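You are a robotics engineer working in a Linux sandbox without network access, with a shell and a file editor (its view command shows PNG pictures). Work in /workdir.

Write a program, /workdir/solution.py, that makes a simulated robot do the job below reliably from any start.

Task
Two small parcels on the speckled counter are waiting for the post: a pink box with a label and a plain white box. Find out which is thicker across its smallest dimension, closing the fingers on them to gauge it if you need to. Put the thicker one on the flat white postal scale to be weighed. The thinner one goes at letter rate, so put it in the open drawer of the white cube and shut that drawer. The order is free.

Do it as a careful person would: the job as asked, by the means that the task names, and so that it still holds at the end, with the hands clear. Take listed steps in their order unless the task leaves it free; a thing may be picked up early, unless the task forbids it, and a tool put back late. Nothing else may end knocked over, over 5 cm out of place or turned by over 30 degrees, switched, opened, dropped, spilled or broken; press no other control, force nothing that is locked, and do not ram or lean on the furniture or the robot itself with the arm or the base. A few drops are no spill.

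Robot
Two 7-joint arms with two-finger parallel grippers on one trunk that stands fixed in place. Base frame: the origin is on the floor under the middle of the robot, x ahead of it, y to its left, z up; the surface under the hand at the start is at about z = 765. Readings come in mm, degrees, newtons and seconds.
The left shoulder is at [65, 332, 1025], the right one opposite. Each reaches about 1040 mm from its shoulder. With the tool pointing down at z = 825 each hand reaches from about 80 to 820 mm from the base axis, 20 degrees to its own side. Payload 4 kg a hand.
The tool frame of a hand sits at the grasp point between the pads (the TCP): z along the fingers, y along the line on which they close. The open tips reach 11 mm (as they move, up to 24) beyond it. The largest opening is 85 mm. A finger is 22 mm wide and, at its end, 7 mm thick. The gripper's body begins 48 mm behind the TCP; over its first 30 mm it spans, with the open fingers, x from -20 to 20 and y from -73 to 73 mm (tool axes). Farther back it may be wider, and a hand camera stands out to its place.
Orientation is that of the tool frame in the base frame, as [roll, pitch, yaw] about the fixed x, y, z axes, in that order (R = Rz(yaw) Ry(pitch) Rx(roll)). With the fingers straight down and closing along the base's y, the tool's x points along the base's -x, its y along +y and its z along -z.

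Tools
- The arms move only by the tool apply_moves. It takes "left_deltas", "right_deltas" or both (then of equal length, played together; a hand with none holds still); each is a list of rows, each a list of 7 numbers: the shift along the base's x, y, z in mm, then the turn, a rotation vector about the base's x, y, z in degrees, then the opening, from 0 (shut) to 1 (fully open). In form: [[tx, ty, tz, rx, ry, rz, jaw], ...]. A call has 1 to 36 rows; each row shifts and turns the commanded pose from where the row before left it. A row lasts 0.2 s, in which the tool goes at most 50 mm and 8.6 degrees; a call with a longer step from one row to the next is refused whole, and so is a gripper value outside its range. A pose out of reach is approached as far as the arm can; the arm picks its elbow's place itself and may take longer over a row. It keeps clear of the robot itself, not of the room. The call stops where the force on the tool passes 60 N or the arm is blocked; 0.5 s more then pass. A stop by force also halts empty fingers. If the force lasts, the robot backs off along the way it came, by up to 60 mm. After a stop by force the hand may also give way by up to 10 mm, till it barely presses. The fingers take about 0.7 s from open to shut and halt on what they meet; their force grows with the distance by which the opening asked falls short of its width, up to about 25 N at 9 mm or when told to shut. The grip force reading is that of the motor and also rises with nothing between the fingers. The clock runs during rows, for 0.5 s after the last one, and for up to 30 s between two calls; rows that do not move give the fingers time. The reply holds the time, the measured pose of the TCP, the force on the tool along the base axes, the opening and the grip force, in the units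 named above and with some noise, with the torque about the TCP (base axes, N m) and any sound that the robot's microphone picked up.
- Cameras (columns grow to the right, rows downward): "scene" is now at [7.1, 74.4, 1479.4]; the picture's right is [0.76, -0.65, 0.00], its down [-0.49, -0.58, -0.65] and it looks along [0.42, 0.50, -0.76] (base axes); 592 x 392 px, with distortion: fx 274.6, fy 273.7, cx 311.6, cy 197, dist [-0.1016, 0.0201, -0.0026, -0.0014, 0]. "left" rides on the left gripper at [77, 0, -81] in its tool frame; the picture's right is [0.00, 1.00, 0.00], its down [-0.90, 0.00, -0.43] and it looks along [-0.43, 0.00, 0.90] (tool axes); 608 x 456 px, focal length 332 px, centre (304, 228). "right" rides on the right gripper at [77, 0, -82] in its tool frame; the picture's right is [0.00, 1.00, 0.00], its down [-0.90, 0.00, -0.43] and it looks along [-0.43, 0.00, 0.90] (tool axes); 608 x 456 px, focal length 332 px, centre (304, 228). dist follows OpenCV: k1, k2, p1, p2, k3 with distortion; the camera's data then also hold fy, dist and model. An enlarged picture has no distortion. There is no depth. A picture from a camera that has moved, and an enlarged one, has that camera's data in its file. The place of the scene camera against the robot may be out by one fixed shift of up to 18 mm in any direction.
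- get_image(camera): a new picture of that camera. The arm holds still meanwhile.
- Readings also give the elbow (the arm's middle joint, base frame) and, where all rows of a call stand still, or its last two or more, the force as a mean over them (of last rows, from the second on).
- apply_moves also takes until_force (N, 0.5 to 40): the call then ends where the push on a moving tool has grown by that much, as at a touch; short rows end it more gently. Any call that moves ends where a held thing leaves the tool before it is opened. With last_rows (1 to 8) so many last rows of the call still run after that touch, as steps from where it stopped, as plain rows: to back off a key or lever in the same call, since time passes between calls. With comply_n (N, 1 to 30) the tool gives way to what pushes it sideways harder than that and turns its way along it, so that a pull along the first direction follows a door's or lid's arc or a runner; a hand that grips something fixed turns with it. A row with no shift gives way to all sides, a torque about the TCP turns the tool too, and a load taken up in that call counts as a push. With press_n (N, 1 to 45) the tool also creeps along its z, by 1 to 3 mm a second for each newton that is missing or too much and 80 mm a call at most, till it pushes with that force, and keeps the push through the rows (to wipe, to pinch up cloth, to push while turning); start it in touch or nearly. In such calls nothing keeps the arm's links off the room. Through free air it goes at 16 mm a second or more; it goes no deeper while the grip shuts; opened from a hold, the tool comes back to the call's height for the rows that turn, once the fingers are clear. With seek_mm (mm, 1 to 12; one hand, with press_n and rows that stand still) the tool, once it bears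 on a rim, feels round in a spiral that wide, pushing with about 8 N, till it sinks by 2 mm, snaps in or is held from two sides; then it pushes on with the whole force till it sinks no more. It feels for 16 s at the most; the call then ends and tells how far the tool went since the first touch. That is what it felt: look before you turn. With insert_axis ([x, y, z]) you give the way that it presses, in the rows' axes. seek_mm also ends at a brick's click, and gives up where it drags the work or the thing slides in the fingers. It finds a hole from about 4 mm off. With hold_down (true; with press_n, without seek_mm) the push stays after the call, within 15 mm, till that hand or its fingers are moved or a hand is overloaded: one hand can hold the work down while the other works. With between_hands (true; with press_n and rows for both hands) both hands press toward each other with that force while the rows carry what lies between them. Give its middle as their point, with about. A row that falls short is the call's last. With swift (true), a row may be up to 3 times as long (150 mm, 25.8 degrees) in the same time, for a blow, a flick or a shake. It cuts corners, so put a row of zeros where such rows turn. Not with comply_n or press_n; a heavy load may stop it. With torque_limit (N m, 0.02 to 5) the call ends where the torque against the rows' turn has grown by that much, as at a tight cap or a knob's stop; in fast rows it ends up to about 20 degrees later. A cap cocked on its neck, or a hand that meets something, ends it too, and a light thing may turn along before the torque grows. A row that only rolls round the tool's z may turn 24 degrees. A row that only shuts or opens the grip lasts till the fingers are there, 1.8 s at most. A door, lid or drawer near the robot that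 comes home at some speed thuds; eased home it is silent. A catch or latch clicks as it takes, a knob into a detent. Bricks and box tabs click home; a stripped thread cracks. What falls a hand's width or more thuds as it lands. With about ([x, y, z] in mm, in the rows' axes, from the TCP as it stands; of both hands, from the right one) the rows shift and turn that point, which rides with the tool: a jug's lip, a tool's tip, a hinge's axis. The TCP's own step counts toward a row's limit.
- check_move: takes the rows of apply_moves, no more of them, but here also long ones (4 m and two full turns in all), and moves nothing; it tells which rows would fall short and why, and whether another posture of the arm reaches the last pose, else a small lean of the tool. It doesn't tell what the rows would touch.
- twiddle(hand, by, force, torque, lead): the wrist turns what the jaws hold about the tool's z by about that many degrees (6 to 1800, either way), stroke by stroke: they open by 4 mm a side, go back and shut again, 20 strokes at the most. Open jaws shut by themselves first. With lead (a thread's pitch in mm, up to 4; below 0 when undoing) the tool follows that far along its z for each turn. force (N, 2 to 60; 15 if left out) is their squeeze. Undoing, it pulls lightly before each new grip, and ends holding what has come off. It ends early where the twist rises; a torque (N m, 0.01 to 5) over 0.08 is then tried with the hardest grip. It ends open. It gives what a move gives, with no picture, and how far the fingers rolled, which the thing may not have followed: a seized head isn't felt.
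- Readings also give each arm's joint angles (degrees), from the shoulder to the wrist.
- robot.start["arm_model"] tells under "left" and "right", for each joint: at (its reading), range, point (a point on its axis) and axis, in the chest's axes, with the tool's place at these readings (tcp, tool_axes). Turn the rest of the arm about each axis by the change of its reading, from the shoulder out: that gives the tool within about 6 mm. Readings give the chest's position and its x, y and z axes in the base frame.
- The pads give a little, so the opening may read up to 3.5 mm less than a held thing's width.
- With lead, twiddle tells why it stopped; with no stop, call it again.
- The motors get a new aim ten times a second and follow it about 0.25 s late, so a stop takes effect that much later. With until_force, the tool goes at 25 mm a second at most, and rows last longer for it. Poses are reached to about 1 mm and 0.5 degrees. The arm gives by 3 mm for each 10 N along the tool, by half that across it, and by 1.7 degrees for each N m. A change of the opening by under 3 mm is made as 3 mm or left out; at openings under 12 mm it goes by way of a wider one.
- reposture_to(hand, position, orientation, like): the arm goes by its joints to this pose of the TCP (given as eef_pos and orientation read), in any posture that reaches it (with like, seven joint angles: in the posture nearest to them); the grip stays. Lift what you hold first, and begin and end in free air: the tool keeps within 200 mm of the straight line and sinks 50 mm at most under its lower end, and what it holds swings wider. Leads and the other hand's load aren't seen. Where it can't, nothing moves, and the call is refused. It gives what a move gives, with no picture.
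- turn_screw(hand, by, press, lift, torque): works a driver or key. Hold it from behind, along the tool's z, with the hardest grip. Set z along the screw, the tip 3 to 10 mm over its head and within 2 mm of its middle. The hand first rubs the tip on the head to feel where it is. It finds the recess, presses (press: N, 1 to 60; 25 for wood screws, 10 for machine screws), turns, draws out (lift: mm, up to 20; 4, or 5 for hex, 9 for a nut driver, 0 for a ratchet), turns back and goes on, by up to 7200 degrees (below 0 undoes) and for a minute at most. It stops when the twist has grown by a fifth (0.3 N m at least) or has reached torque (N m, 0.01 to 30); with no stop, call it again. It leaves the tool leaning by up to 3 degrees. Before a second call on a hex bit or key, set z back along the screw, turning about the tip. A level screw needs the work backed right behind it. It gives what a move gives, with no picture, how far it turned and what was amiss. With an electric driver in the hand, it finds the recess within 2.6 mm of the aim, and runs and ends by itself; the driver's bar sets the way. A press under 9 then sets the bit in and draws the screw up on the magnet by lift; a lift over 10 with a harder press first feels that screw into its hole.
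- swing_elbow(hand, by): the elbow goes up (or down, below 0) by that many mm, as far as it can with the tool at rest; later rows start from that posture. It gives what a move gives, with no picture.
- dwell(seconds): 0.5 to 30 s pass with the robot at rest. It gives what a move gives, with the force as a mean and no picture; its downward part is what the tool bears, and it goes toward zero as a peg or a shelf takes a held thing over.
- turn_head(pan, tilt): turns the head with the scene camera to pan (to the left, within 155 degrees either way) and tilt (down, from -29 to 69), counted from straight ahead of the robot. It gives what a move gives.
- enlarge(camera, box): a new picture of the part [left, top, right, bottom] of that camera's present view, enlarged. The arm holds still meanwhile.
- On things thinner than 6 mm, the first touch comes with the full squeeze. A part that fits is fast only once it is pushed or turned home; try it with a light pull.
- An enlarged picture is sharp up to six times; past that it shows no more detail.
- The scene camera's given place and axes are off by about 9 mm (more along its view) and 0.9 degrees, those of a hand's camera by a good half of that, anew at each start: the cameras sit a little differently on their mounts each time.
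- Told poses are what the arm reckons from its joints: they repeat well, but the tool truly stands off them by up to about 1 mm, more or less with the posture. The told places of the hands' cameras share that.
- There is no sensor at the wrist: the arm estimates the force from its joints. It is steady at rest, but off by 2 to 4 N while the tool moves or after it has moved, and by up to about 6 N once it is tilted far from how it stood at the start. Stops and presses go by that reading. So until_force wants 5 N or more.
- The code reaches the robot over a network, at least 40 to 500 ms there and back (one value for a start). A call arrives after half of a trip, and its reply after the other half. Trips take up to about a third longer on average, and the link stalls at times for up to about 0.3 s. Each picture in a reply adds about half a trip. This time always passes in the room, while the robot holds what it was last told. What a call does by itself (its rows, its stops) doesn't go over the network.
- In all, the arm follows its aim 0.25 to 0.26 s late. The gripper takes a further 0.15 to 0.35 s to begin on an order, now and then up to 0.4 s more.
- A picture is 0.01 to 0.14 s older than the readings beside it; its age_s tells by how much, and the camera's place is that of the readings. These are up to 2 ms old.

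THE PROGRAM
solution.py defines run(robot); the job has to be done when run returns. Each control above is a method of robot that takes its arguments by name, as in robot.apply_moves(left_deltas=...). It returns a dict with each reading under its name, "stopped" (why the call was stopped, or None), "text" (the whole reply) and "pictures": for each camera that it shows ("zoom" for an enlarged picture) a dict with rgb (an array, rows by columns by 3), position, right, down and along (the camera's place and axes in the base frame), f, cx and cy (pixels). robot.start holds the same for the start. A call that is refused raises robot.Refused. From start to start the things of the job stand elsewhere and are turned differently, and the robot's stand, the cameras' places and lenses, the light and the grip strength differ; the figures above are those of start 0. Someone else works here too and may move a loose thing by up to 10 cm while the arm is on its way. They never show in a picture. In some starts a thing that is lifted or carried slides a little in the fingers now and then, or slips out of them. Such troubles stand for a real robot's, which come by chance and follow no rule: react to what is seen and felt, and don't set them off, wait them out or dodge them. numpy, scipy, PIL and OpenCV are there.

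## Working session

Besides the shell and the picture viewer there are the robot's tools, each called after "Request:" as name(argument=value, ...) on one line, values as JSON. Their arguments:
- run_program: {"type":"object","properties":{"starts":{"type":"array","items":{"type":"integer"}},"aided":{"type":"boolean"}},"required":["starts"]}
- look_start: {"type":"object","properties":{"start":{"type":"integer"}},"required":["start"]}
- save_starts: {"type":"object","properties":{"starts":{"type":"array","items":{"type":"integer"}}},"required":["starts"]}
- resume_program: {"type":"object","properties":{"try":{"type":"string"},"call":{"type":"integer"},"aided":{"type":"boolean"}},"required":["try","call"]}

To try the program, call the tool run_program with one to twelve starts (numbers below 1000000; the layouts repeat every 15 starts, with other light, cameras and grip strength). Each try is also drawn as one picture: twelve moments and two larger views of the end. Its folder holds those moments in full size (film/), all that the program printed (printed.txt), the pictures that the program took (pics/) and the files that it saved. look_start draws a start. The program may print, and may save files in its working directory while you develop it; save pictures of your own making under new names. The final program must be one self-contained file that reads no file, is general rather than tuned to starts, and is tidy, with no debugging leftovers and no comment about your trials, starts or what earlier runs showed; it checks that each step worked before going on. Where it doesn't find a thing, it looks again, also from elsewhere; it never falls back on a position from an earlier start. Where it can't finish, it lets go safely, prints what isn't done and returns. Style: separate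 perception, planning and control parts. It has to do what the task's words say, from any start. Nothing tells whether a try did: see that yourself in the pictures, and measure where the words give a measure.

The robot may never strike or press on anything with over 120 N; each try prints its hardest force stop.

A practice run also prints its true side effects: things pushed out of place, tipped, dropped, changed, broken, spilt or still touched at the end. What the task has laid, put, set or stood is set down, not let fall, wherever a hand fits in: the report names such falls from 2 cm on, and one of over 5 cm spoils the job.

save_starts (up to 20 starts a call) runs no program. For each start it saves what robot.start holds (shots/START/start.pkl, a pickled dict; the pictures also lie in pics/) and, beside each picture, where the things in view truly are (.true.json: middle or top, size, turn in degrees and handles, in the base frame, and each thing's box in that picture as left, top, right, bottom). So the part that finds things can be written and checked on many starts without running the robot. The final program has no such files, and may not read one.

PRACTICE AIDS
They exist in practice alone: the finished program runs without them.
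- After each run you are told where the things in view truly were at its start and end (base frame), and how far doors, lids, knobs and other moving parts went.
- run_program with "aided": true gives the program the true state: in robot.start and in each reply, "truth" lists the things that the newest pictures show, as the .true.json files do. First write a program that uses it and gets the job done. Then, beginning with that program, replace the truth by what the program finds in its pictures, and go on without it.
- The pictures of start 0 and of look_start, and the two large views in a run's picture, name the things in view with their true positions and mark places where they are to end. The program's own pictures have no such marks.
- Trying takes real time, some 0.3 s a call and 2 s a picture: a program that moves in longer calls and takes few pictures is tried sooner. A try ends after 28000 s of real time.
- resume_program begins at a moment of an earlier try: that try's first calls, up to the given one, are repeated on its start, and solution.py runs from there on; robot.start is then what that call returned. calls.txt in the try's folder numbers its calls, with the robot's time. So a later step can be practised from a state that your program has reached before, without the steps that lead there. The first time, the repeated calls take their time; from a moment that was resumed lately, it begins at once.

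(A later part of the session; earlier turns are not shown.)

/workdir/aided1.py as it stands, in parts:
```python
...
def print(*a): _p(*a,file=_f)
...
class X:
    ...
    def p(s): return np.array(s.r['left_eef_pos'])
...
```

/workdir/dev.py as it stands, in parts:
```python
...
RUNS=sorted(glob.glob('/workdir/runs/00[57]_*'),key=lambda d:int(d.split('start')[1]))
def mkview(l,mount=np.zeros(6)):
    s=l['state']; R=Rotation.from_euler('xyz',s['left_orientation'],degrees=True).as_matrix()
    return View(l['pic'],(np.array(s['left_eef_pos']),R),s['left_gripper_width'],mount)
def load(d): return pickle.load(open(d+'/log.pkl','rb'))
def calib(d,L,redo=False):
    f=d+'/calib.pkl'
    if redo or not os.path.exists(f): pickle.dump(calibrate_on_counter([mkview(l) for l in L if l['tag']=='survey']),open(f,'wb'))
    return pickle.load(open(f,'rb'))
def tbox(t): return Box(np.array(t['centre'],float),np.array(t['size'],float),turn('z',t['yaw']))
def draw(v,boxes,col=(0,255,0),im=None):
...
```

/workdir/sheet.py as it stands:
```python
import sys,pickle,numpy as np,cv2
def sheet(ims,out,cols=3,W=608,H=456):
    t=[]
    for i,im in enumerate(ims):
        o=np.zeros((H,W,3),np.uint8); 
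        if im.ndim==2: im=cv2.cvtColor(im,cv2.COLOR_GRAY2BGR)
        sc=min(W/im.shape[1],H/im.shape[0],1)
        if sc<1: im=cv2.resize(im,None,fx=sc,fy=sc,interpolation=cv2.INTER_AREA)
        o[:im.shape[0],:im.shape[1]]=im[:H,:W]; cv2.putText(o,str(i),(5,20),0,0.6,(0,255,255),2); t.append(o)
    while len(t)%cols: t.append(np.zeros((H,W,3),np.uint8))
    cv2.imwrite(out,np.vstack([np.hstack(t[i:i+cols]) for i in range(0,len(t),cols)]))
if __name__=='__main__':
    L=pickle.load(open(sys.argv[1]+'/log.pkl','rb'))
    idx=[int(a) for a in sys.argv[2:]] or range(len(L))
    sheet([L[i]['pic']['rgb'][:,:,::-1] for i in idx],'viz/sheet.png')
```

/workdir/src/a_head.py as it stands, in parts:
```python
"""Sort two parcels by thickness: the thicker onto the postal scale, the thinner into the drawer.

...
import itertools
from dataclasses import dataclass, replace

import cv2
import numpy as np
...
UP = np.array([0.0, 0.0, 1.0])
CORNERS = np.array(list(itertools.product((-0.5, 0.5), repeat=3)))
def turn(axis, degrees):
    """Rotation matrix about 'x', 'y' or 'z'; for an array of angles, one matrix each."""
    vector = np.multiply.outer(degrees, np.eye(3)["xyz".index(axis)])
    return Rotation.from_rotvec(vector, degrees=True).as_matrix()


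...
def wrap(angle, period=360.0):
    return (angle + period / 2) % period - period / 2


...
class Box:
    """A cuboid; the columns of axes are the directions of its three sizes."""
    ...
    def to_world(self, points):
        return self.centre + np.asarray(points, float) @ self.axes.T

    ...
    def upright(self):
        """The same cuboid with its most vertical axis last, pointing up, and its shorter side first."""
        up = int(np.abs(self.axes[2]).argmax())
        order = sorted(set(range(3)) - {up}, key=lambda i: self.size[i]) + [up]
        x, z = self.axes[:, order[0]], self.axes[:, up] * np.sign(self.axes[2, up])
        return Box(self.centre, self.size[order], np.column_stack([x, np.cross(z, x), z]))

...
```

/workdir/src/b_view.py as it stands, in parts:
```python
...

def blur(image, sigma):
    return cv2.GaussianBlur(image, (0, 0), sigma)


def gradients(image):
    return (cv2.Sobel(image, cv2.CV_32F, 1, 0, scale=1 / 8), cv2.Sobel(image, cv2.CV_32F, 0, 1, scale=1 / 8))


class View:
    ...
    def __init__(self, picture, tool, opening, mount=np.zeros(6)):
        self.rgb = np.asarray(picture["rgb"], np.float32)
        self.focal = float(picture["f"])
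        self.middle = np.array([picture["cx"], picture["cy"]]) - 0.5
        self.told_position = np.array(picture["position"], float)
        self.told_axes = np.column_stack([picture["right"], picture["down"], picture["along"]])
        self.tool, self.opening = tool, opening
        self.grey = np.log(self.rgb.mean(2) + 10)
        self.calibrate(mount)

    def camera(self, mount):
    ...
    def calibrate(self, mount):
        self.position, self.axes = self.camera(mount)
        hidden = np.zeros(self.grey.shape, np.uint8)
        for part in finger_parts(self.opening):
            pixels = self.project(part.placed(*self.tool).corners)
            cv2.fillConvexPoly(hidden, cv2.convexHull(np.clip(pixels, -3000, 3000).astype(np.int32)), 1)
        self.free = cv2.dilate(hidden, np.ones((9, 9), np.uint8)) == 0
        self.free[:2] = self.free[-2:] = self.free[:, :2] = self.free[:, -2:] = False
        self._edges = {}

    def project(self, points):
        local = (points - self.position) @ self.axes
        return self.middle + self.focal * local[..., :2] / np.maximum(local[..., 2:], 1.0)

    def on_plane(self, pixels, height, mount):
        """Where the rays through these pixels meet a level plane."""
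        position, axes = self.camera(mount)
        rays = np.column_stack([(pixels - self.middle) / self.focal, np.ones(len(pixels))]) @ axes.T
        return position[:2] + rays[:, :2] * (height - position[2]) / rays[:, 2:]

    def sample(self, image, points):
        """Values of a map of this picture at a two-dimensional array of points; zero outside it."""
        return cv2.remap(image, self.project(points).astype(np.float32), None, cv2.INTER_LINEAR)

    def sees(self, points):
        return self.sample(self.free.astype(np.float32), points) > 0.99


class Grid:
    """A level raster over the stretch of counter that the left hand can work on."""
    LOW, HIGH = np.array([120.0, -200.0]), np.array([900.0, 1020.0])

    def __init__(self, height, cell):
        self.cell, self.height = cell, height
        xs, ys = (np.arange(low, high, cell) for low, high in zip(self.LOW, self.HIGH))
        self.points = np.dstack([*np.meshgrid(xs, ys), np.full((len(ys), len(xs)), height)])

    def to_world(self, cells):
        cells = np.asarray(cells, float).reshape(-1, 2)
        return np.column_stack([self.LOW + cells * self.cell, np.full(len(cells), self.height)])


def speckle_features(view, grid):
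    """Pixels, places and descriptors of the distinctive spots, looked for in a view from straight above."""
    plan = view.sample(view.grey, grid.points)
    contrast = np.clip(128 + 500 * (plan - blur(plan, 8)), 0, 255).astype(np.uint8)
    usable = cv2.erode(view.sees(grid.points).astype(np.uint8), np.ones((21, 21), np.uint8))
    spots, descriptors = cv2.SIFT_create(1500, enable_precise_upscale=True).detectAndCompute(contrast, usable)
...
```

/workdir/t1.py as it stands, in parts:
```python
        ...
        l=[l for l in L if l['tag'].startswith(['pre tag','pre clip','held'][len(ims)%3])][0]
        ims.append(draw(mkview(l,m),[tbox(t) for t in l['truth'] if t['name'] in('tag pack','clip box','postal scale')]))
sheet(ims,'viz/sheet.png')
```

View /workdir/viz/sheet.png

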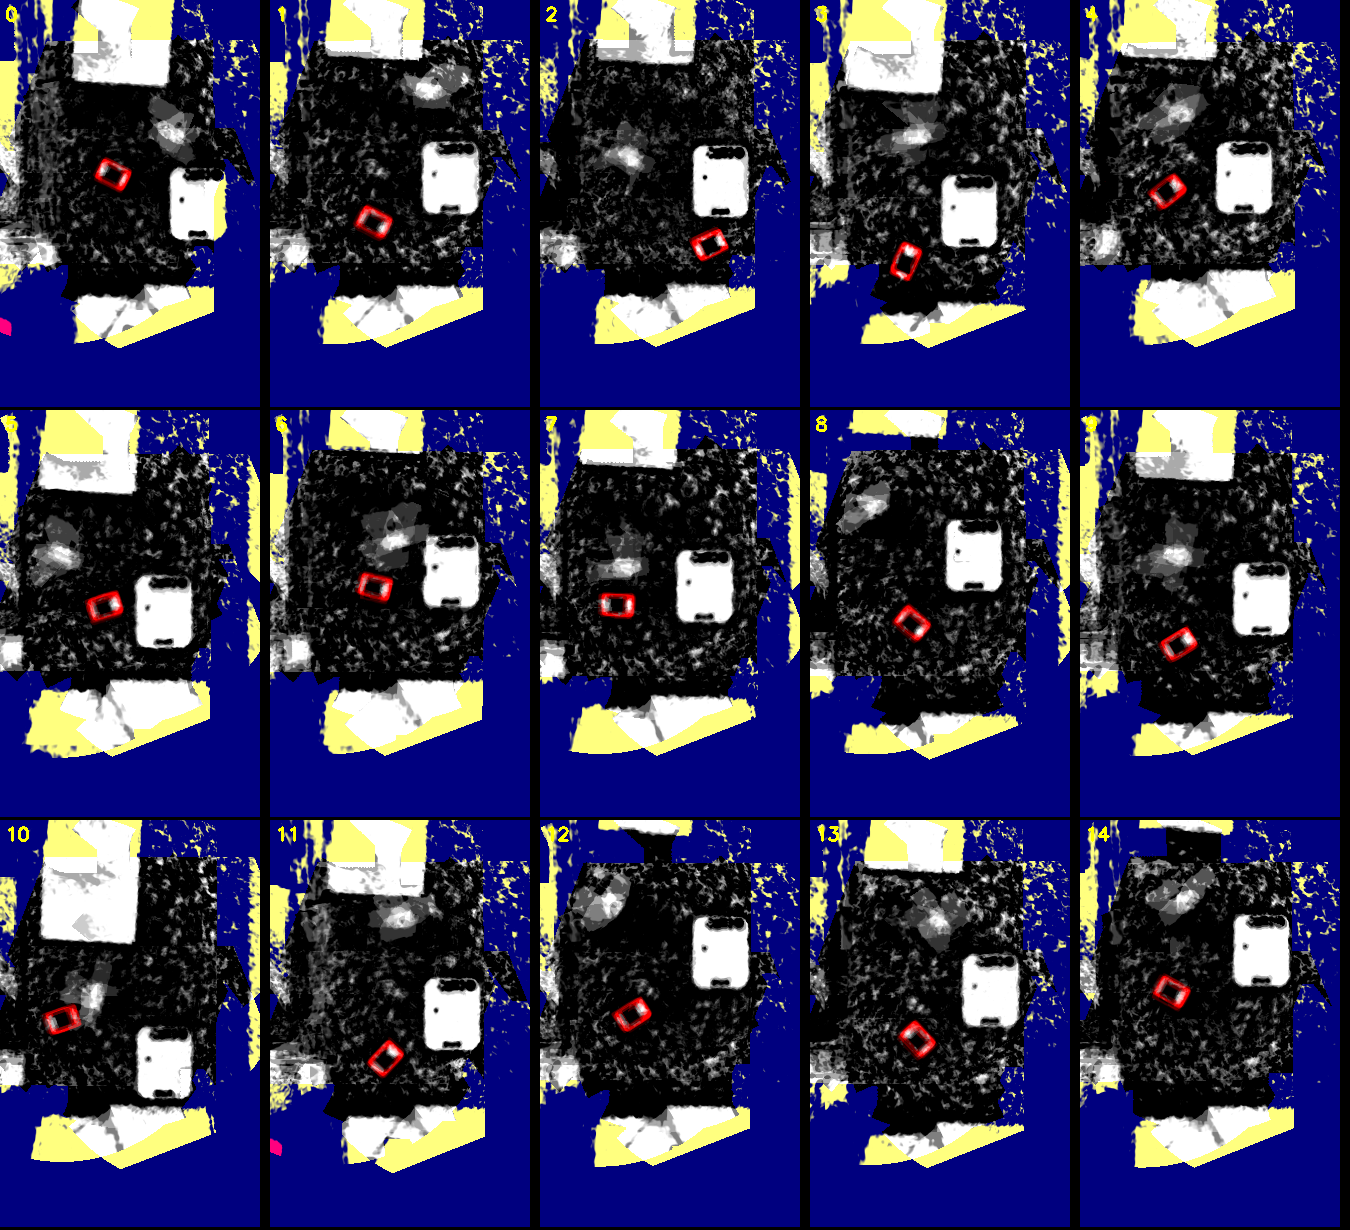

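```bash
cd /workdir && python3 - <<'E'
import pickle,glob
for s in range(15):
    st=pickle.load(open(f'shots/{s}/start.pkl','rb'))
    print(s,list(st['pictures']['left'].keys()),st['pictures']['left']['f'],st['pictures']['left']['rgb'].shape)
E
python3 - <<'E'
import re
s=open('/workdir/src/b_view.py').read()
s=s.replace('''        self.grey = np.log(self.rgb.mean(2) + 10)
        self.calibrate(mount)
''','''        self.grey = np.log(self.rgb.mean(2) + 10)
        self.calibrate(mount)
''')
s=s.replace('''        self._edges = {}

''','''        self._edges = {}

    @cached_property
    def tint(self):
        """Red and blue against green, free of the picture's colour cast."""
        colour = np.log(blur(self.rgb, 1.0) + 10)
        tint = colour[..., ::2] - colour[..., 1:2]
        return tint - np.median(tint[self.free], 0)

    @cached_property
    def pink(self):
        """One where the picture shows something pink, or a label within it."""
        patches = ((self.tint[..., 0] > 0.18) & (self.tint[..., 1] > 0.01) & self.free).astype(np.uint8)
        patches = cv2.morphologyEx(patches, cv2.MORPH_OPEN, np.ones((3, 3), np.uint8))
        for outline in cv2.findContours(patches, cv2.RETR_EXTERNAL, cv2.CHAIN_APPROX_SIMPLE)[0]:
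            cv2.fillConvexPoly(patches, cv2.convexHull(outline), 1)
        return blur(patches.astype(np.float32), 1.5)

    @cached_property
    def white(self):
        """One where the picture shows a plain, colourless surface: no speckles, at most straight edges."""
        dx, dy = gradients(blur(self.grey, 1.3))
        xx, xy, yy = (blur(product, 2.5) for product in (dx * dx, dx * dy, dy * dy))
        speckle = np.sqrt(np.maximum((xx + yy) / 2 - np.hypot((xx - yy) / 2, xy), 0))
        grain = np.percentile(speckle[self.free], 5)
        return np.clip((grain + 0.0035 - speckle) / 0.002, 0, 1).astype(np.float32) * (1 - self.pink)

    def edges(self, slack):
        """Per pixel: the direction of an edge as a doubled angle, whatever its contrast, and whether it is in sight."""
        if slack not in self._edges:
            slopes = [gradients(blur(self.grey, 1.0)), gradients(blur(self.tint[..., 0], 0.7))]
            power = sum(dx * dx + dy * dy for dx, dy in slopes)
            scale = self.free / (0.5 * power + blur(power, 2.5) + EDGE_FLOOR ** 2)
            maps = np.dstack([sum(dx * dx - dy * dy for dx, dy in slopes) * scale,
                              sum(2 * dx * dy for dx, dy in slopes) * scale, self.free]).astype(np.float32)
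            self._edges[slack] = blur(maps, slack) if slack else maps
        return self._edges[slack]

''')
s=s.replace('def blur(image, sigma):','EDGE_FLOOR = 0.005\n\n\ndef blur(image, sigma):')
open('/workdir/src/b_view.py','w').write(s)
s=open('/workdir/src/a_head.py').read()
s=s.replace('from dataclasses import dataclass, replace\n','from dataclasses import dataclass, replace\nfrom functools import cached_property\n')
open('/workdir/src/a_head.py','w').write(s)
E
cat > src/c_fit.py <<'E'


# =================================================================================================
# Perception: fitting shapes to pictures
# =================================================================================================

EDGES = np.array([(i, i | bit) for i in range(8) for bit in (1, 2, 4) if not i & bit])
EDGE_SIDES = np.sign(CORNERS[EDGES].sum(1))
EDGE_STOPS = np.linspace(0.1, 0.9, 9, dtype=np.float32)


def edge_support(view, starts, ends, slack):
    """For line segments between pixels: how well the picture's edges back each, and how much each counts."""
    along = (ends - starts).astype(np.float32)
    length = np.linalg.norm(along, axis=-1) + 1e-6
    pixels = starts.astype(np.float32)[..., None, :] + along[..., None, :] * EDGE_STOPS[:, None]
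    found = cv2.remap(view.edges(slack), pixels.reshape(len(starts), -1, 2), None, cv2.INTER_LINEAR)
    found = np.einsum("nekc->nec", found.reshape(*length.shape, -1, 3)) / len(EDGE_STOPS)
    dx, dy = along[..., 0] / length, along[..., 1] / length
    weight = np.minimum(length / 50, 1)
    return (found[..., 0] * (dy * dy - dx * dx) - found[..., 1] * 2 * dx * dy) * weight, found[..., 2] * weight


def box_support(views, colour, centres, sizes, axes, slack):
    """How well the pictures show each of many cuboids: about 0 for none, towards 1 for a clear one."""
    reach = (CORNERS * sizes[:, None]) @ axes.transpose(0, 2, 1)
    support, weight = np.zeros(len(centres)), np.full(len(centres), 1.0)
    for view in views:
        eye = np.einsum("ni,nij->nj", view.position - centres, axes)
        facing = (EDGE_SIDES * eye[:, None] > sizes[:, None] / 2).any(-1)
        pixels = view.project(centres[:, None] + reach)
        backed, counts = edge_support(view, pixels[:, EDGES[:, 0]], pixels[:, EDGES[:, 1]], slack)
        middle = pixels.mean(1, keepdims=True)
        inside = (middle + 0.55 * (pixels - middle)).astype(np.float32)
        filled = cv2.remap(getattr(view, colour), inside, None, cv2.INTER_LINEAR, borderValue=1).mean(1)
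        counts = (counts * facing).sum(1)
        support += (backed * facing).sum(1) - FILL * (1 - filled) * counts
        weight += counts
    return support / weight


FILL = 0.25


def maximise(score, spread, rounds=10, trials=240):
    """Cross-entropy search round zero for the parameters with the best score; none changes whose spread is 0."""
    random, free = np.random.default_rng(0), np.flatnonzero(spread)
    best, shape = np.zeros(len(spread)), np.diag(np.asarray(spread, float)[free] ** 2)
    for _ in range(rounds):
        tried = np.tile(best, (trials, 1))
        tried[1:, free] += random.multivariate_normal(np.zeros(len(free)), shape, trials - 1, method="cholesky")
        elite = tried[np.argsort(score(tried))[-trials // 10:]]
        best = elite.mean(0)
        shape = 0.3 * shape + 0.7 * np.cov(elite[:, free].T)
    return best, float(score(best[None])[0])


def varied(box, changes):
    """Centres, sizes and axes of a box after shifts, turns and growth (from its foot up) in its own axes."""
    sizes = np.maximum(box.size + changes[:, 6:], 8)
    centres = box.to_world(changes[:, :3] + UP * (sizes - box.size) / 2)
    return centres, sizes, box.axes @ Rotation.from_rotvec(changes[:, 3:6], degrees=True).as_matrix()


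def fit_box(views, colour, box, spread, slack=0, **effort):
    """The best-supported cuboid near this one, and its support."""
    change, support = maximise(lambda changes: box_support(views, colour, *varied(box, changes), slack),
                               spread, **effort)
    return Box(*(part[0] for part in varied(box, change[None]))), support
E
cat > t5.py <<'E'
from dev import *
import dev
for d in RUNS:
    L=load(d); m,z=calib(d,L)
    V=[mkview(l,m) for l in L if l['tag']=='survey']
    out=[]
    for name,col in(('tag pack','white'),('clip box','pink'),('postal scale','white')):
        b=tbox(L[6]['known'][name]); b=replace(b,centre=b.centre+[0,0,z-765])
        t=time.time()
        f,s=fit_box(V,col,b,[3,3,0,0,0,3,3,3,3])
        out.append(f'{(f.centre-b.centre)[:2]} {f.size} {wrap(f.yaw-b.yaw):.1f} s={s:.2f} t={time.time()-t:.1f}')
    print(d[-7:],*out,sep=' | ')
E
python3 t5.py
```

```text
0 ['position', 'right', 'down', 'along', 'f', 'cx', 'cy', 'age_s', 'rgb'] 331.9 (456, 608, 3)
1 ['position', 'right', 'down', 'along', 'f', 'cx', 'cy', 'age_s', 'rgb'] 331.9 (456, 608, 3)
2 ['position', 'right', 'down', 'along', 'f', 'cx', 'cy', 'age_s', 'rgb'] 331.9 (456, 608, 3)
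3 ['position', 'right', 'down', 'along', 'f', 'cx', 'cy', 'age_s', 'rgb'] 331.9 (456, 608, 3)
4 ['position', 'right', 'down', 'along', 'f', 'cx', 'cy', 'age_s', 'rgb'] 331.9 (456, 608, 3)
5 ['position', 'right', 'down', 'along', 'f', 'cx', 'cy', 'age_s', 'rgb'] 331.9 (456, 608, 3)
6 ['position', 'right', 'down', 'along', 'f', 'cx', 'cy', 'age_s', 'rgb'] 331.9 (456, 608, 3)
7 ['position', 'right', 'down', 'along', 'f', 'cx', 'cy', 'age_s', 'rgb'] 331.9 (456, 608, 3)
8 ['position', 'right', 'down', 'along', 'f', 'cx', 'cy', 'age_s', 'rgb'] 331.9 (456, 608, 3)
9 ['position', 'right', 'down', 'along', 'f', 'cx', 'cy', 'age_s', 'rgb'] 331.9 (456, 608, 3)
10 ['position', 'right', 'down', 'along', 'f', 'cx', 'cy', 'age_s', 'rgb'] 331.9 (456, 608, 3)
11 ['position', 'right', 'down', 'along', 'f', 'cx', 'cy', 'age_s', 'rgb'] 331.9 (456, 608, 3)
12 ['position', 'right', 'down', 'along', 'f', 'cx', 'cy', 'age_s', 'rgb'] 331.9 (456, 608, 3)
13 ['position', 'right', 'down', 'along', 'f', 'cx', 'cy', 'age_s', 'rgb'] 331.9 (456, 608, 3)
14 ['position', 'right', 'down', 'along', 'f', 'cx', 'cy', 'age_s', 'rgb'] 331.9 (456, 608, 3)
_start0 | [ 0.2 -2.8] [48.5 88.1 99. ] -0.6 s=0.76 t=0.7 | [-0.2 -2.5] [59.7 89.9 24.5] 0.5 s=0.84 t=0.1 | [ 0.7 -2.1] [171.7 221.2  14.9] -0.0 s=0.74 t=0.1
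_start1 | [-1.2 -1.5] [47.9 87.3 99.7] 0.5 s=0.75 t=0.4 | [-2.2 -1.9] [59.9 89.6 24.3] -0.0 s=0.83 t=0.1 | [-2.1 -1.7] [170.9 220.7  15.6] -0.0 s=0.82 t=0.1
_start2 | [-0.4 -1.4] [48.4 89.3 99. ] -0.8 s=0.62 t=0.4 | [ 0.8 -0.1] [60.1 89.1 24.5] -0.2 s=0.77 t=0.1 | [ 0.9 -0.6] [171.2 221.9  15.4] -0.0 s=0.80 t=0.1
_start3 | [1.2 1.3] [47.7 88.5 98.7] 0.7 s=0.71 t=0.4 | [1.  1.1] [60.5 90.  24.6] -0.2 s=0.79 t=0.1 | [1.2 1.4] [171.2 220.8  15.6] 0.1 s=0.81 t=0.1
_start4 | [-0.4  1.3] [48.4 88.1 99.2] 0.3 s=0.74 t=0.4 | [-0.2  1.1] [59.9 89.1 24.6] -0.1 s=0.82 t=0.1 | [-0.1  1. ] [170.6 220.7  15.5] -0.1 s=0.84 t=0.1
_start5 | [-1.4  0.7] [48.8 88.7 98.7] 0.5 s=0.72 t=0.4 | [-1.2  1.2] [60.  89.2 24.7] -0.0 s=0.80 t=0.1 | [-1.3  1.2] [170.9 220.8  15.8] 0.1 s=0.85 t=0.1
_start6 | [-0.6 -0.7] [48.1 88.4 98.9] -0.1 s=0.78 t=0.4 | [-0.3 -0.8] [59.9 89.5 24.8] 0.4 s=0.82 t=0.1 | [-0.3 -0.9] [170.7 220.6  16. ] -0.1 s=0.80 t=0.1
_start7 | [1.1 0.7] [48.9 88.1 98.9] 0.4 s=0.75 t=0.4 | [1.4 0.7] [60.3 89.8 24.5] 0.3 s=0.80 t=0.1 | [1.3 1. ] [170.6 221.1  15.8] 0.1 s=0.83 t=0.1
_start8 | [-0.9  0.8] [48.4 88.  99. ] 0.4 s=0.73 t=0.4 | [-0.6  1.3] [59.4 89.7 24.5] -0.1 s=0.88 t=0.1 | [-0.4  1.3] [170.2 220.6  16. ] -0.1 s=0.83 t=0.1
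_start9 | [ 1.2 -0.8] [48.2 88.6 99.4] 0.2 s=0.78 t=0.4 | [ 1.4 -0.5] [60.1 89.3 24.2] 0.6 s=0.81 t=0.1 | [ 1.5 -0.8] [170.8 221.   15.5] -0.2 s=0.83 t=0.1
start10 | [-0.2 -2.8] [48.3 88.2 99.4] -0.6 s=0.79 t=0.4 | [-0.5 -3.1] [59.9 88.8 24.5] 0.4 s=0.74 t=0.1 | [-0.2 -2.2] [170.3 222.   14.9] -0.1 s=0.82 t=0.1
start11 | [1.  0.8] [47.9 88.5 98.4] -0.2 s=0.72 t=0.4 | [1.7 1. ] [60.4 88.8 24.6] 0.2 s=0.81 t=0.1 | [1.8 0.6] [170.7 220.6  16. ] -0.1 s=0.83 t=0.1
start12 | [-1.3 -1.7] [48.3 88.3 99.4] 0.1 s=0.85 t=0.4 | [-1.4 -1.8] [59.8 89.  24.5] 0.5 s=0.85 t=0.1 | [-1.4 -1.7] [170.3 220.5  15.6] -0.1 s=0.81 t=0.1
start13 | [-1.2  0.7] [48.3 86.9 98.9] 0.1 s=0.67 t=0.4 | [-1.9  0.2] [59.4 90.  24.4] -0.3 s=0.83 t=0.1 | [-1.5  0.4] [171.  220.6  16.1] -0.1 s=0.82 t=0.1
start14 | [ 1.  -0.9] [48.6 88.1 98.9] -0.4 s=0.78 t=0.4 | [ 1.1 -0.8] [59.2 89.1 24.6] -0.4 s=0.85 t=0.1 | [ 1.2 -0.4] [170.5 220.5  15.6] 0.1 s=0.80 t=0.1
```

```bash
cd /workdir && cat >> src/c_fit.py <<'E'


def colour_votes(views, colour, grid):
    """For each cell of the grid, the share of the near views that show the colour there."""
    votes, voters = 0, 0
    for view in views:
        sees = view.sees(grid.points) & (np.linalg.norm((grid.points - view.position)[..., :2], axis=-1) < 480)
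        votes, voters = votes + sees * view.sample(getattr(view, colour), grid.points), voters + sees
    return (votes / np.maximum(voters, min(2, len(views)))).astype(np.float32)


def search_box(views, colour, feet, sizes, spread, accept=lambda box: True, finalists=10, seed=1):
    """Tries upright boxes of these sizes on these spots at random turns; refines the best and returns the winner."""
    axes = turn("z", np.random.default_rng(seed).uniform(0, 180, len(feet)))
    centres = feet + UP * sizes / 2
    rough = np.concatenate([box_support(views, colour, centres[i:i + 2000], sizes[i:i + 2000], axes[i:i + 2000], 3)
                            for i in range(0, len(feet), 2000)])
    found = []
    for _ in range(finalists):
        i = rough.argmax()
        box, _ = fit_box(views, colour, Box(centres[i], sizes[i], axes[i]), spread, slack=2, rounds=7)
        box, support = fit_box(views, colour, box, np.multiply(spread, 0.3), rounds=7)
        if accept(box):
            found.append((box.upright(), support))
        rough -= 0.08 * np.exp(-np.sum((centres - centres[i]) ** 2, 1) / 25 ** 2)
        rough[i] = -1
    return sorted(found, key=lambda pair: -pair[1])


def draw_spots(grid, likelihood, count, height, seed=2):
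    """Random spots at this height, more of them where the likelihood is high."""
    chance = likelihood.ravel().astype(float) + 1e-12
    cells = np.random.default_rng(seed).choice(chance.size, count, p=chance / chance.sum())
    return grid.points.reshape(-1, 3)[cells] * [1, 1, 0] + UP * height
E
cat > t6.py <<'E'
from dev import *
seed=int(sys.argv[1])
for d in RUNS:
    L=load(d); m,z=calib(d,L)
    V=[mkview(l,m) for l in L if l['tag']=='survey']
    out=[]
    for name,col in(('tag pack','white'),('clip box','pink'),('postal scale','white')):
        b=tbox(L[6]['known'][name]); b=replace(b,centre=b.centre+[0,0,z-765])
        t=time.time()
        rng=np.random.default_rng(seed)
        g=Grid(z+15,3); votes=colour_votes(V,col,g)
        if name=='postal scale':
            like=np.maximum(blur(votes,14)-0.6,0)*np.maximum(blur(votes,14)-blur(votes,40),0)**2; N=8000
            sizes=np.tile([170,220,17.],(N,1)); spread=[8,8,0,0,0,4,0,0,0]
        else:
            like=np.maximum(blur(votes,4)-0.5,0)*np.maximum(blur(votes,4)-blur(votes,18)-0.1,0)**3; N=12000
            sizes=rng.uniform([20,50,15],[80,120,125],(N,3)); spread=[5,5,0,0,0,6,8,8,8]
        F=search_box(V,col,draw_spots(g,like,N,z,seed),sizes,spread,seed=seed)
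        ok=[np.linalg.norm(f.centre-b.centre)<6 and np.abs(f.size-b.size).max()<5 for f,s in F]
        bad=[(f,s) for (f,s),o in zip(F,ok) if not o]
        out.append(f'{ok[0]} s={F[0][1]:.2f} n={sum(ok)} t={time.time()-t:.1f} '+(f'bad {bad[0][1]:.2f} {bad[0][0].centre[:2].round()} {bad[0][0].size.round()}' if bad else ''))
    print(d[-7:],*out,sep=' | ')
E
python3 t6.py 1
```

```text
_start0 | True s=0.76 n=1 t=3.1 bad 0.43 [605. 674.] [  8. 139.   8.] | True s=0.85 n=2 t=2.2 bad 0.77 [467. 326.] [60. 70. 24.] | False s=0.36 n=0 t=2.2 bad 0.36 [431. 784.] [170. 220.  17.]
_start1 | False s=0.43 n=0 t=2.8 bad 0.43 [322. -80.] [ 77. 102.   8.] | True s=0.83 n=3 t=2.1 bad 0.74 [422. 459.] [60. 71. 24.] | False s=0.41 n=0 t=2.2 bad 0.41 [683. 356.] [170. 220.  17.]
_start2 | False s=0.42 n=0 t=2.8 bad 0.42 [532. -48.] [84. 96.  8.] | True s=0.78 n=2 t=2.3 bad 0.69 [620. 537.] [60. 70. 24.] | False s=0.35 n=1 t=2.2 bad 0.35 [568. 773.] [170. 220.  17.]
_start3 | False s=0.40 n=0 t=2.8 bad 0.40 [485.  22.] [ 63. 117.   8.] | True s=0.79 n=2 t=2.3 bad 0.79 [410. 571.] [61. 73. 24.] | False s=0.43 n=0 t=2.2 bad 0.43 [595. 467.] [170. 220.  17.]
_start4 | False s=0.41 n=0 t=2.8 bad 0.41 [494. -58.] [71. 80.  8.] | True s=0.82 n=2 t=2.2 bad 0.74 [391. 367.] [60. 71. 24.] | False s=0.34 n=0 t=2.2 bad 0.34 [592. 701.] [170. 220.  17.]
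_start5 | False s=0.44 n=0 t=2.7 bad 0.44 [489. -15.] [ 83. 136.   8.] | True s=0.80 n=2 t=2.2 bad 0.73 [444. 384.] [60. 71. 24.] | False s=0.33 n=0 t=2.2 bad 0.33 [520. 722.] [170. 220.  17.]
_start6 | False s=0.33 n=0 t=2.7 bad 0.33 [713. 349.] [63. 87. 17.] | True s=0.83 n=2 t=2.3 bad 0.77 [444. 330.] [60. 71. 24.] | False s=0.35 n=0 t=2.2 bad 0.35 [592. 698.] [170. 220.  17.]
_start7 | False s=0.39 n=0 t=2.8 bad 0.39 [558. 390.] [64. 94. 16.] | True s=0.80 n=3 t=2.2 bad 0.75 [362. 384.] [60. 70. 24.] | False s=0.33 n=0 t=2.3 bad 0.33 [636. 352.] [170. 220.  17.]
_start8 | False s=0.39 n=0 t=2.8 bad 0.39 [557. 296.] [64. 99. 16.] | True s=0.89 n=2 t=2.2 bad 0.80 [418. 431.] [59. 71. 24.] | False s=0.58 n=0 t=2.2 bad 0.58 [610. 247.] [170. 220.  17.]
_start9 | False s=0.44 n=0 t=2.8 bad 0.44 [541. 720.] [  8. 111.  12.] | False s=0.76 n=0 t=2.2 bad 0.76 [423. 495.] [60. 71. 24.] | False s=0.35 n=0 t=2.3 bad 0.35 [662. 401.] [170. 220.  17.]
start10 | False s=0.29 n=0 t=2.8 bad 0.29 [592. 515.] [ 83. 135.  15.] | False s=0.77 n=1 t=2.1 bad 0.77 [301. 400.] [60. 71. 24.] | False s=0.33 n=0 t=2.2 bad 0.33 [520. 768.] [170. 220.  17.]
start11 | False s=0.45 n=0 t=2.8 bad 0.45 [336. -40.] [ 99. 125.   8.] | True s=0.82 n=1 t=2.3 bad 0.74 [472. 506.] [61. 71. 24.] | False s=0.42 n=0 t=2.2 bad 0.42 [688. 355.] [170. 220.  17.]
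start12 | True s=0.85 n=1 t=2.9 bad 0.38 [ 436. -195.] [77. 86.  8.] | False s=0.78 n=0 t=2.2 bad 0.78 [405. 377.] [60. 71. 24.] | False s=0.42 n=0 t=2.2 bad 0.42 [684. 221.] [170. 220.  17.]
start13 | False s=0.49 n=0 t=2.9 bad 0.49 [558. 718.] [11. 91. 13.] | True s=0.84 n=1 t=2.3 bad 0.77 [435. 449.] [60. 72. 24.] | False s=0.54 n=1 t=2.2 bad 0.54 [658. 321.] [170. 220.  17.]
start14 | True s=0.78 n=1 t=2.9 bad 0.40 [442.  47.] [48. 88. 30.] | True s=0.86 n=1 t=2.2 bad 0.78 [403. 318.] [59. 71. 24.] | True s=0.76 n=1 t=2.2 bad 0.36 [365. 806.] [170. 220.  17.]
```

```bash
cd /workdir && python3 - <<'E'
s=open('/workdir/src/b_view.py').read()
old=s[s.index('    @cached_property\n    def pink'):s.index('    @cached_property\n    def white')]
new='''    @cached_property
    def pink_patches(self):
        """Masks of what is pink, and of that together with any label within it."""
        bare = ((self.tint[..., 0] > 0.18) & (self.tint[..., 1] > 0.01) & self.free).astype(np.uint8)
        bare = cv2.morphologyEx(bare, cv2.MORPH_OPEN, np.ones((3, 3), np.uint8))
        whole = bare.copy()
        for outline in cv2.findContours(bare, cv2.RETR_EXTERNAL, cv2.CHAIN_APPROX_SIMPLE)[0]:
            cv2.fillConvexPoly(whole, cv2.convexHull(outline), 1)
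        return bare, whole

    @cached_property
    def pink(self):
        return blur(self.pink_patches[1].astype(np.float32), 1.5)

    @cached_property
    def label(self):
        bare, whole = self.pink_patches
        inner = cv2.erode(whole, np.ones((5, 5), np.uint8))
        return cv2.dilate(inner & ~bare & 1, np.ones((7, 7), np.uint8)) & inner > 0

'''
s=s.replace(old,new)
s=s.replace('scale = self.free / (0.5','scale = (self.free & ~self.label) / (0.5')
open('/workdir/src/b_view.py','w').write(s)
s=open('/workdir/src/c_fit.py').read()
s=s[:s.index('def search_box')]+'''def peaks(grid, strength, count, apart):
    """The places of the highest values of a map, at least so far apart."""
    strength, places = strength.copy(), []
    while len(places) < count and strength.max() > 0:
        places.append(grid.points.reshape(-1, 3)[strength.argmax()])
        strength[np.linalg.norm(grid.points - places[-1], axis=-1) < apart] = 0
    return places


def search_box(views, colour, feet, sizes, spread, finalists=4, seed=1):
    """Tries upright boxes of these sizes on these spots at random turns; refines the best and returns the winner."""
    axes = turn("z", np.random.default_rng(seed).uniform(0, 180, len(feet)))
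    centres = feet + UP * sizes / 2
    rough = np.concatenate([box_support(views, colour, centres[i:i + 2000], sizes[i:i + 2000], axes[i:i + 2000], 3)
                            for i in range(0, len(feet), 2000)])
    fits = [fit_box(views, colour, Box(centres[i], sizes[i], axes[i]), spread, slack=1.5, rounds=8)
            for i in np.argsort(-rough)[:finalists]]
    box, _ = max(fits, key=lambda fit: fit[1])
    box, support = fit_box(views, colour, box, np.multiply(spread, 0.4))
    return box.upright(), support
'''
open('/workdir/src/c_fit.py','w').write(s)
E
cat > t6.py <<'E'
from dev import *
seed=int(sys.argv[1])
for d in RUNS:
    L=load(d); m,z=calib(d,L)
    V=[mkview(l,m) for l in L if l['tag']=='survey']
    out=[]
    for name,col in(('tag pack','white'),('clip box','pink'),('postal scale','white')):
        b=tbox(L[6]['known'][name]); b=replace(b,centre=b.centre+[0,0,z-765])
        t=time.time()
        rng=np.random.default_rng(seed)
        if name=='postal scale':
            g=Grid(z+17,3); votes=colour_votes(V,col,g)
            P=peaks(g,cv2.blur(votes,(55,55))-cv2.blur(votes,(95,95)),4,120); N=1500
            sizes=np.tile([170,220,17.],(N,1)); spread=[5,5,0,0,0,3,0,0,0]; sc=15
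        else:
            g=Grid(z+15,3); 
            vs=[colour_votes(V,col,Grid(z+h,3)) for h in (15,50)]
            P=peaks(g,np.max([blur(v,5)-blur(v,16) for v in vs],0)-0.1,6,50); N=3000
            sizes=rng.uniform([20,50,15],[80,120,125],(N,3)); spread=[4,4,0,0,0,6,8,8,8]; sc=5
        F=[search_box(V,col,[p[0],p[1],z]+rng.normal(0,[sc,sc,0],(N,3)),sizes,spread,seed=seed) for p in P]
        ok=[np.linalg.norm(f.centre-b.centre)<6 and np.abs(f.size-b.size).max()<5 for f,s in F]
        bad=sorted([(f,s) for (f,s),o in zip(F,ok) if not o],key=lambda a:-a[1])
        dist=[np.linalg.norm((p-b.centre)[:2]) for p in P]; k=np.argmin(dist)
        out.append(f'{ok[k]} rank={k} d={dist[k]:.0f} s={F[k][1]:.2f} t={time.time()-t:.1f} '+(f'bad {bad[0][1]:.2f} {bad[0][0].centre[:2].round()} {bad[0][0].size.round()}' if bad else ''))
    print(d[-7:],*out,sep=' | ')
E
python3 t6.py 1
```

```text
_start0 | True rank=0 d=4 s=0.76 t=4.9 bad 0.40 [642. 665.] [  8. 106.  14.] | True rank=0 d=11 s=0.84 t=4.0 bad 0.60 [445. 315.] [60. 62. 24.] | True rank=0 d=10 s=0.70 t=2.4 bad 0.36 [431. 784.] [170. 220.  17.]
_start1 | True rank=0 d=8 s=0.75 t=4.4 bad 0.42 [321. -69.] [78. 79.  8.] | True rank=0 d=9 s=0.82 t=2.6 bad 0.59 [416. 456.] [56. 60. 23.] | True rank=0 d=10 s=0.78 t=2.4 bad 0.37 [393. 784.] [170. 220.  17.]
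_start2 | True rank=1 d=3 s=0.62 t=4.4 bad 0.40 [644. 679.] [  8. 108.   8.] | True rank=0 d=11 s=0.77 t=2.7 bad 0.52 [644. 526.] [55. 61. 24.] | True rank=0 d=14 s=0.74 t=2.4 bad 0.37 [372. 763.] [170. 220.  17.]
_start3 | True rank=0 d=10 s=0.71 t=4.6 bad 0.44 [582. 717.] [ 8. 75. 13.] | False rank=0 d=16 s=0.73 t=2.7 bad 0.73 [408. 574.] [61. 80. 24.] | True rank=0 d=15 s=0.78 t=2.4 bad 0.42 [415. -10.] [170. 220.  17.]
_start4 | True rank=0 d=9 s=0.74 t=4.5 bad 0.42 [483. -54.] [71. 92.  8.] | True rank=0 d=14 s=0.81 t=2.1 bad 0.60 [375. 380.] [60. 68. 24.] | True rank=0 d=13 s=0.80 t=2.5 bad 0.34 [592. 701.] [170. 220.  17.]
_start5 | True rank=1 d=19 s=0.72 t=4.4 bad 0.40 [551. 333.] [55. 83. 16.] | False rank=0 d=15 s=0.63 t=2.1 bad 0.63 [446. 384.] [60. 65. 24.] | True rank=0 d=14 s=0.82 t=2.5 bad 0.33 [427. -38.] [170. 220.  17.]
_start6 | True rank=0 d=6 s=0.78 t=4.4 bad 0.44 [606. 339.] [ 63. 107.  16.] | True rank=0 d=12 s=0.83 t=2.9 bad 0.55 [424. 326.] [60. 67. 24.] | True rank=0 d=12 s=0.78 t=2.6 bad 0.35 [593. 698.] [170. 220.  17.]
_start7 | True rank=0 d=3 s=0.75 t=5.0 bad 0.38 [555. 397.] [58. 80. 16.] | False rank=0 d=15 s=0.64 t=2.5 bad 0.64 [362. 384.] [60. 71. 24.] | True rank=0 d=14 s=0.80 t=2.5 bad 0.31 [ 430. -108.] [170. 220.  17.]
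_start8 | True rank=0 d=13 s=0.73 t=4.9 bad 0.50 [493. 717.] [  8. 117.  13.] | True rank=0 d=13 s=0.86 t=2.3 bad 0.60 [413. 427.] [57. 60. 23.] | True rank=0 d=13 s=0.81 t=2.8 bad 0.32 [520. 822.] [170. 220.  17.]
_start9 | True rank=0 d=14 s=0.78 t=6.4 bad 0.45 [547. 727.] [  8. 103.   8.] | True rank=0 d=10 s=0.82 t=4.4 bad 0.60 [428. 492.] [59. 60. 23.] | True rank=0 d=13 s=0.79 t=2.5 bad 0.29 [505. -99.] [170. 220.  17.]
start10 | True rank=0 d=16 s=0.78 t=4.7 bad 0.43 [478. 133.] [ 83. 104.   8.] | True rank=0 d=13 s=0.73 t=1.4 bad 0.54 [320. 393.] [60. 66. 24.] | True rank=0 d=4 s=0.75 t=2.3 bad 0.31 [454.  65.] [170. 220.  17.]
start11 | True rank=1 d=4 s=0.72 t=4.3 bad 0.43 [606. 315.] [55. 89. 15.] | True rank=0 d=14 s=0.81 t=3.2 bad 0.62 [475. 503.] [61. 62. 24.] | True rank=0 d=15 s=0.81 t=2.4 bad 0.34 [653. 748.] [170. 220.  17.]
start12 | True rank=2 d=2 s=0.85 t=4.4 bad 0.38 [ 436. -195.] [77. 86.  8.] | True rank=0 d=14 s=0.84 t=2.0 bad 0.51 [432. 361.] [ 8. 59. 24.] | True rank=0 d=10 s=0.79 t=2.4 bad 0.39 [363. 801.] [170. 220.  17.]
start13 | True rank=0 d=9 s=0.67 t=4.4 bad 0.57 [531. 716.] [ 8. 93. 13.] | True rank=0 d=11 s=0.82 t=1.9 bad 0.63 [430. 443.] [57. 60. 23.] | True rank=0 d=13 s=0.80 t=2.3 bad 0.28 [ 497. -152.] [170. 220.  17.]
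start14 | True rank=3 d=13 s=0.78 t=4.3 bad 0.40 [608. 254.] [65. 93. 15.] | True rank=0 d=12 s=0.85 t=3.2 bad 0.57 [381. 305.] [57. 59. 24.] | True rank=0 d=11 s=0.76 t=2.6 bad 0.35 [567. 770.] [170. 220.  17.]
```

```bash
cd /workdir && cat > t7.py <<'E'
from dev import *
d=[r for r in RUNS if r.endswith('start'+sys.argv[1])][0]
L=load(d); m,z=calib(d,L)
ls=[l for l in L if l['cam']=='left' and l['tag'].split(' ')[0] in sys.argv[2].split(',')]
print([l['tag'] for l in ls])
ims=[draw(mkview(l,m),[tbox(t) for t in l['truth'] if t['name'] in('tag pack','clip box') and t.get('tilt',0)<3]) for l in ls]
sheet(ims[:12],'viz/sheet.png',3)
E
python3 t7.py 7 held,over,placed,stage,in,front,shut
```

```text
['held', 'over scale', 'placed', 'held', 'stage', 'over drawer', 'in drawer', 'front', 'front', 'shut', 'shut', 'shut']
```

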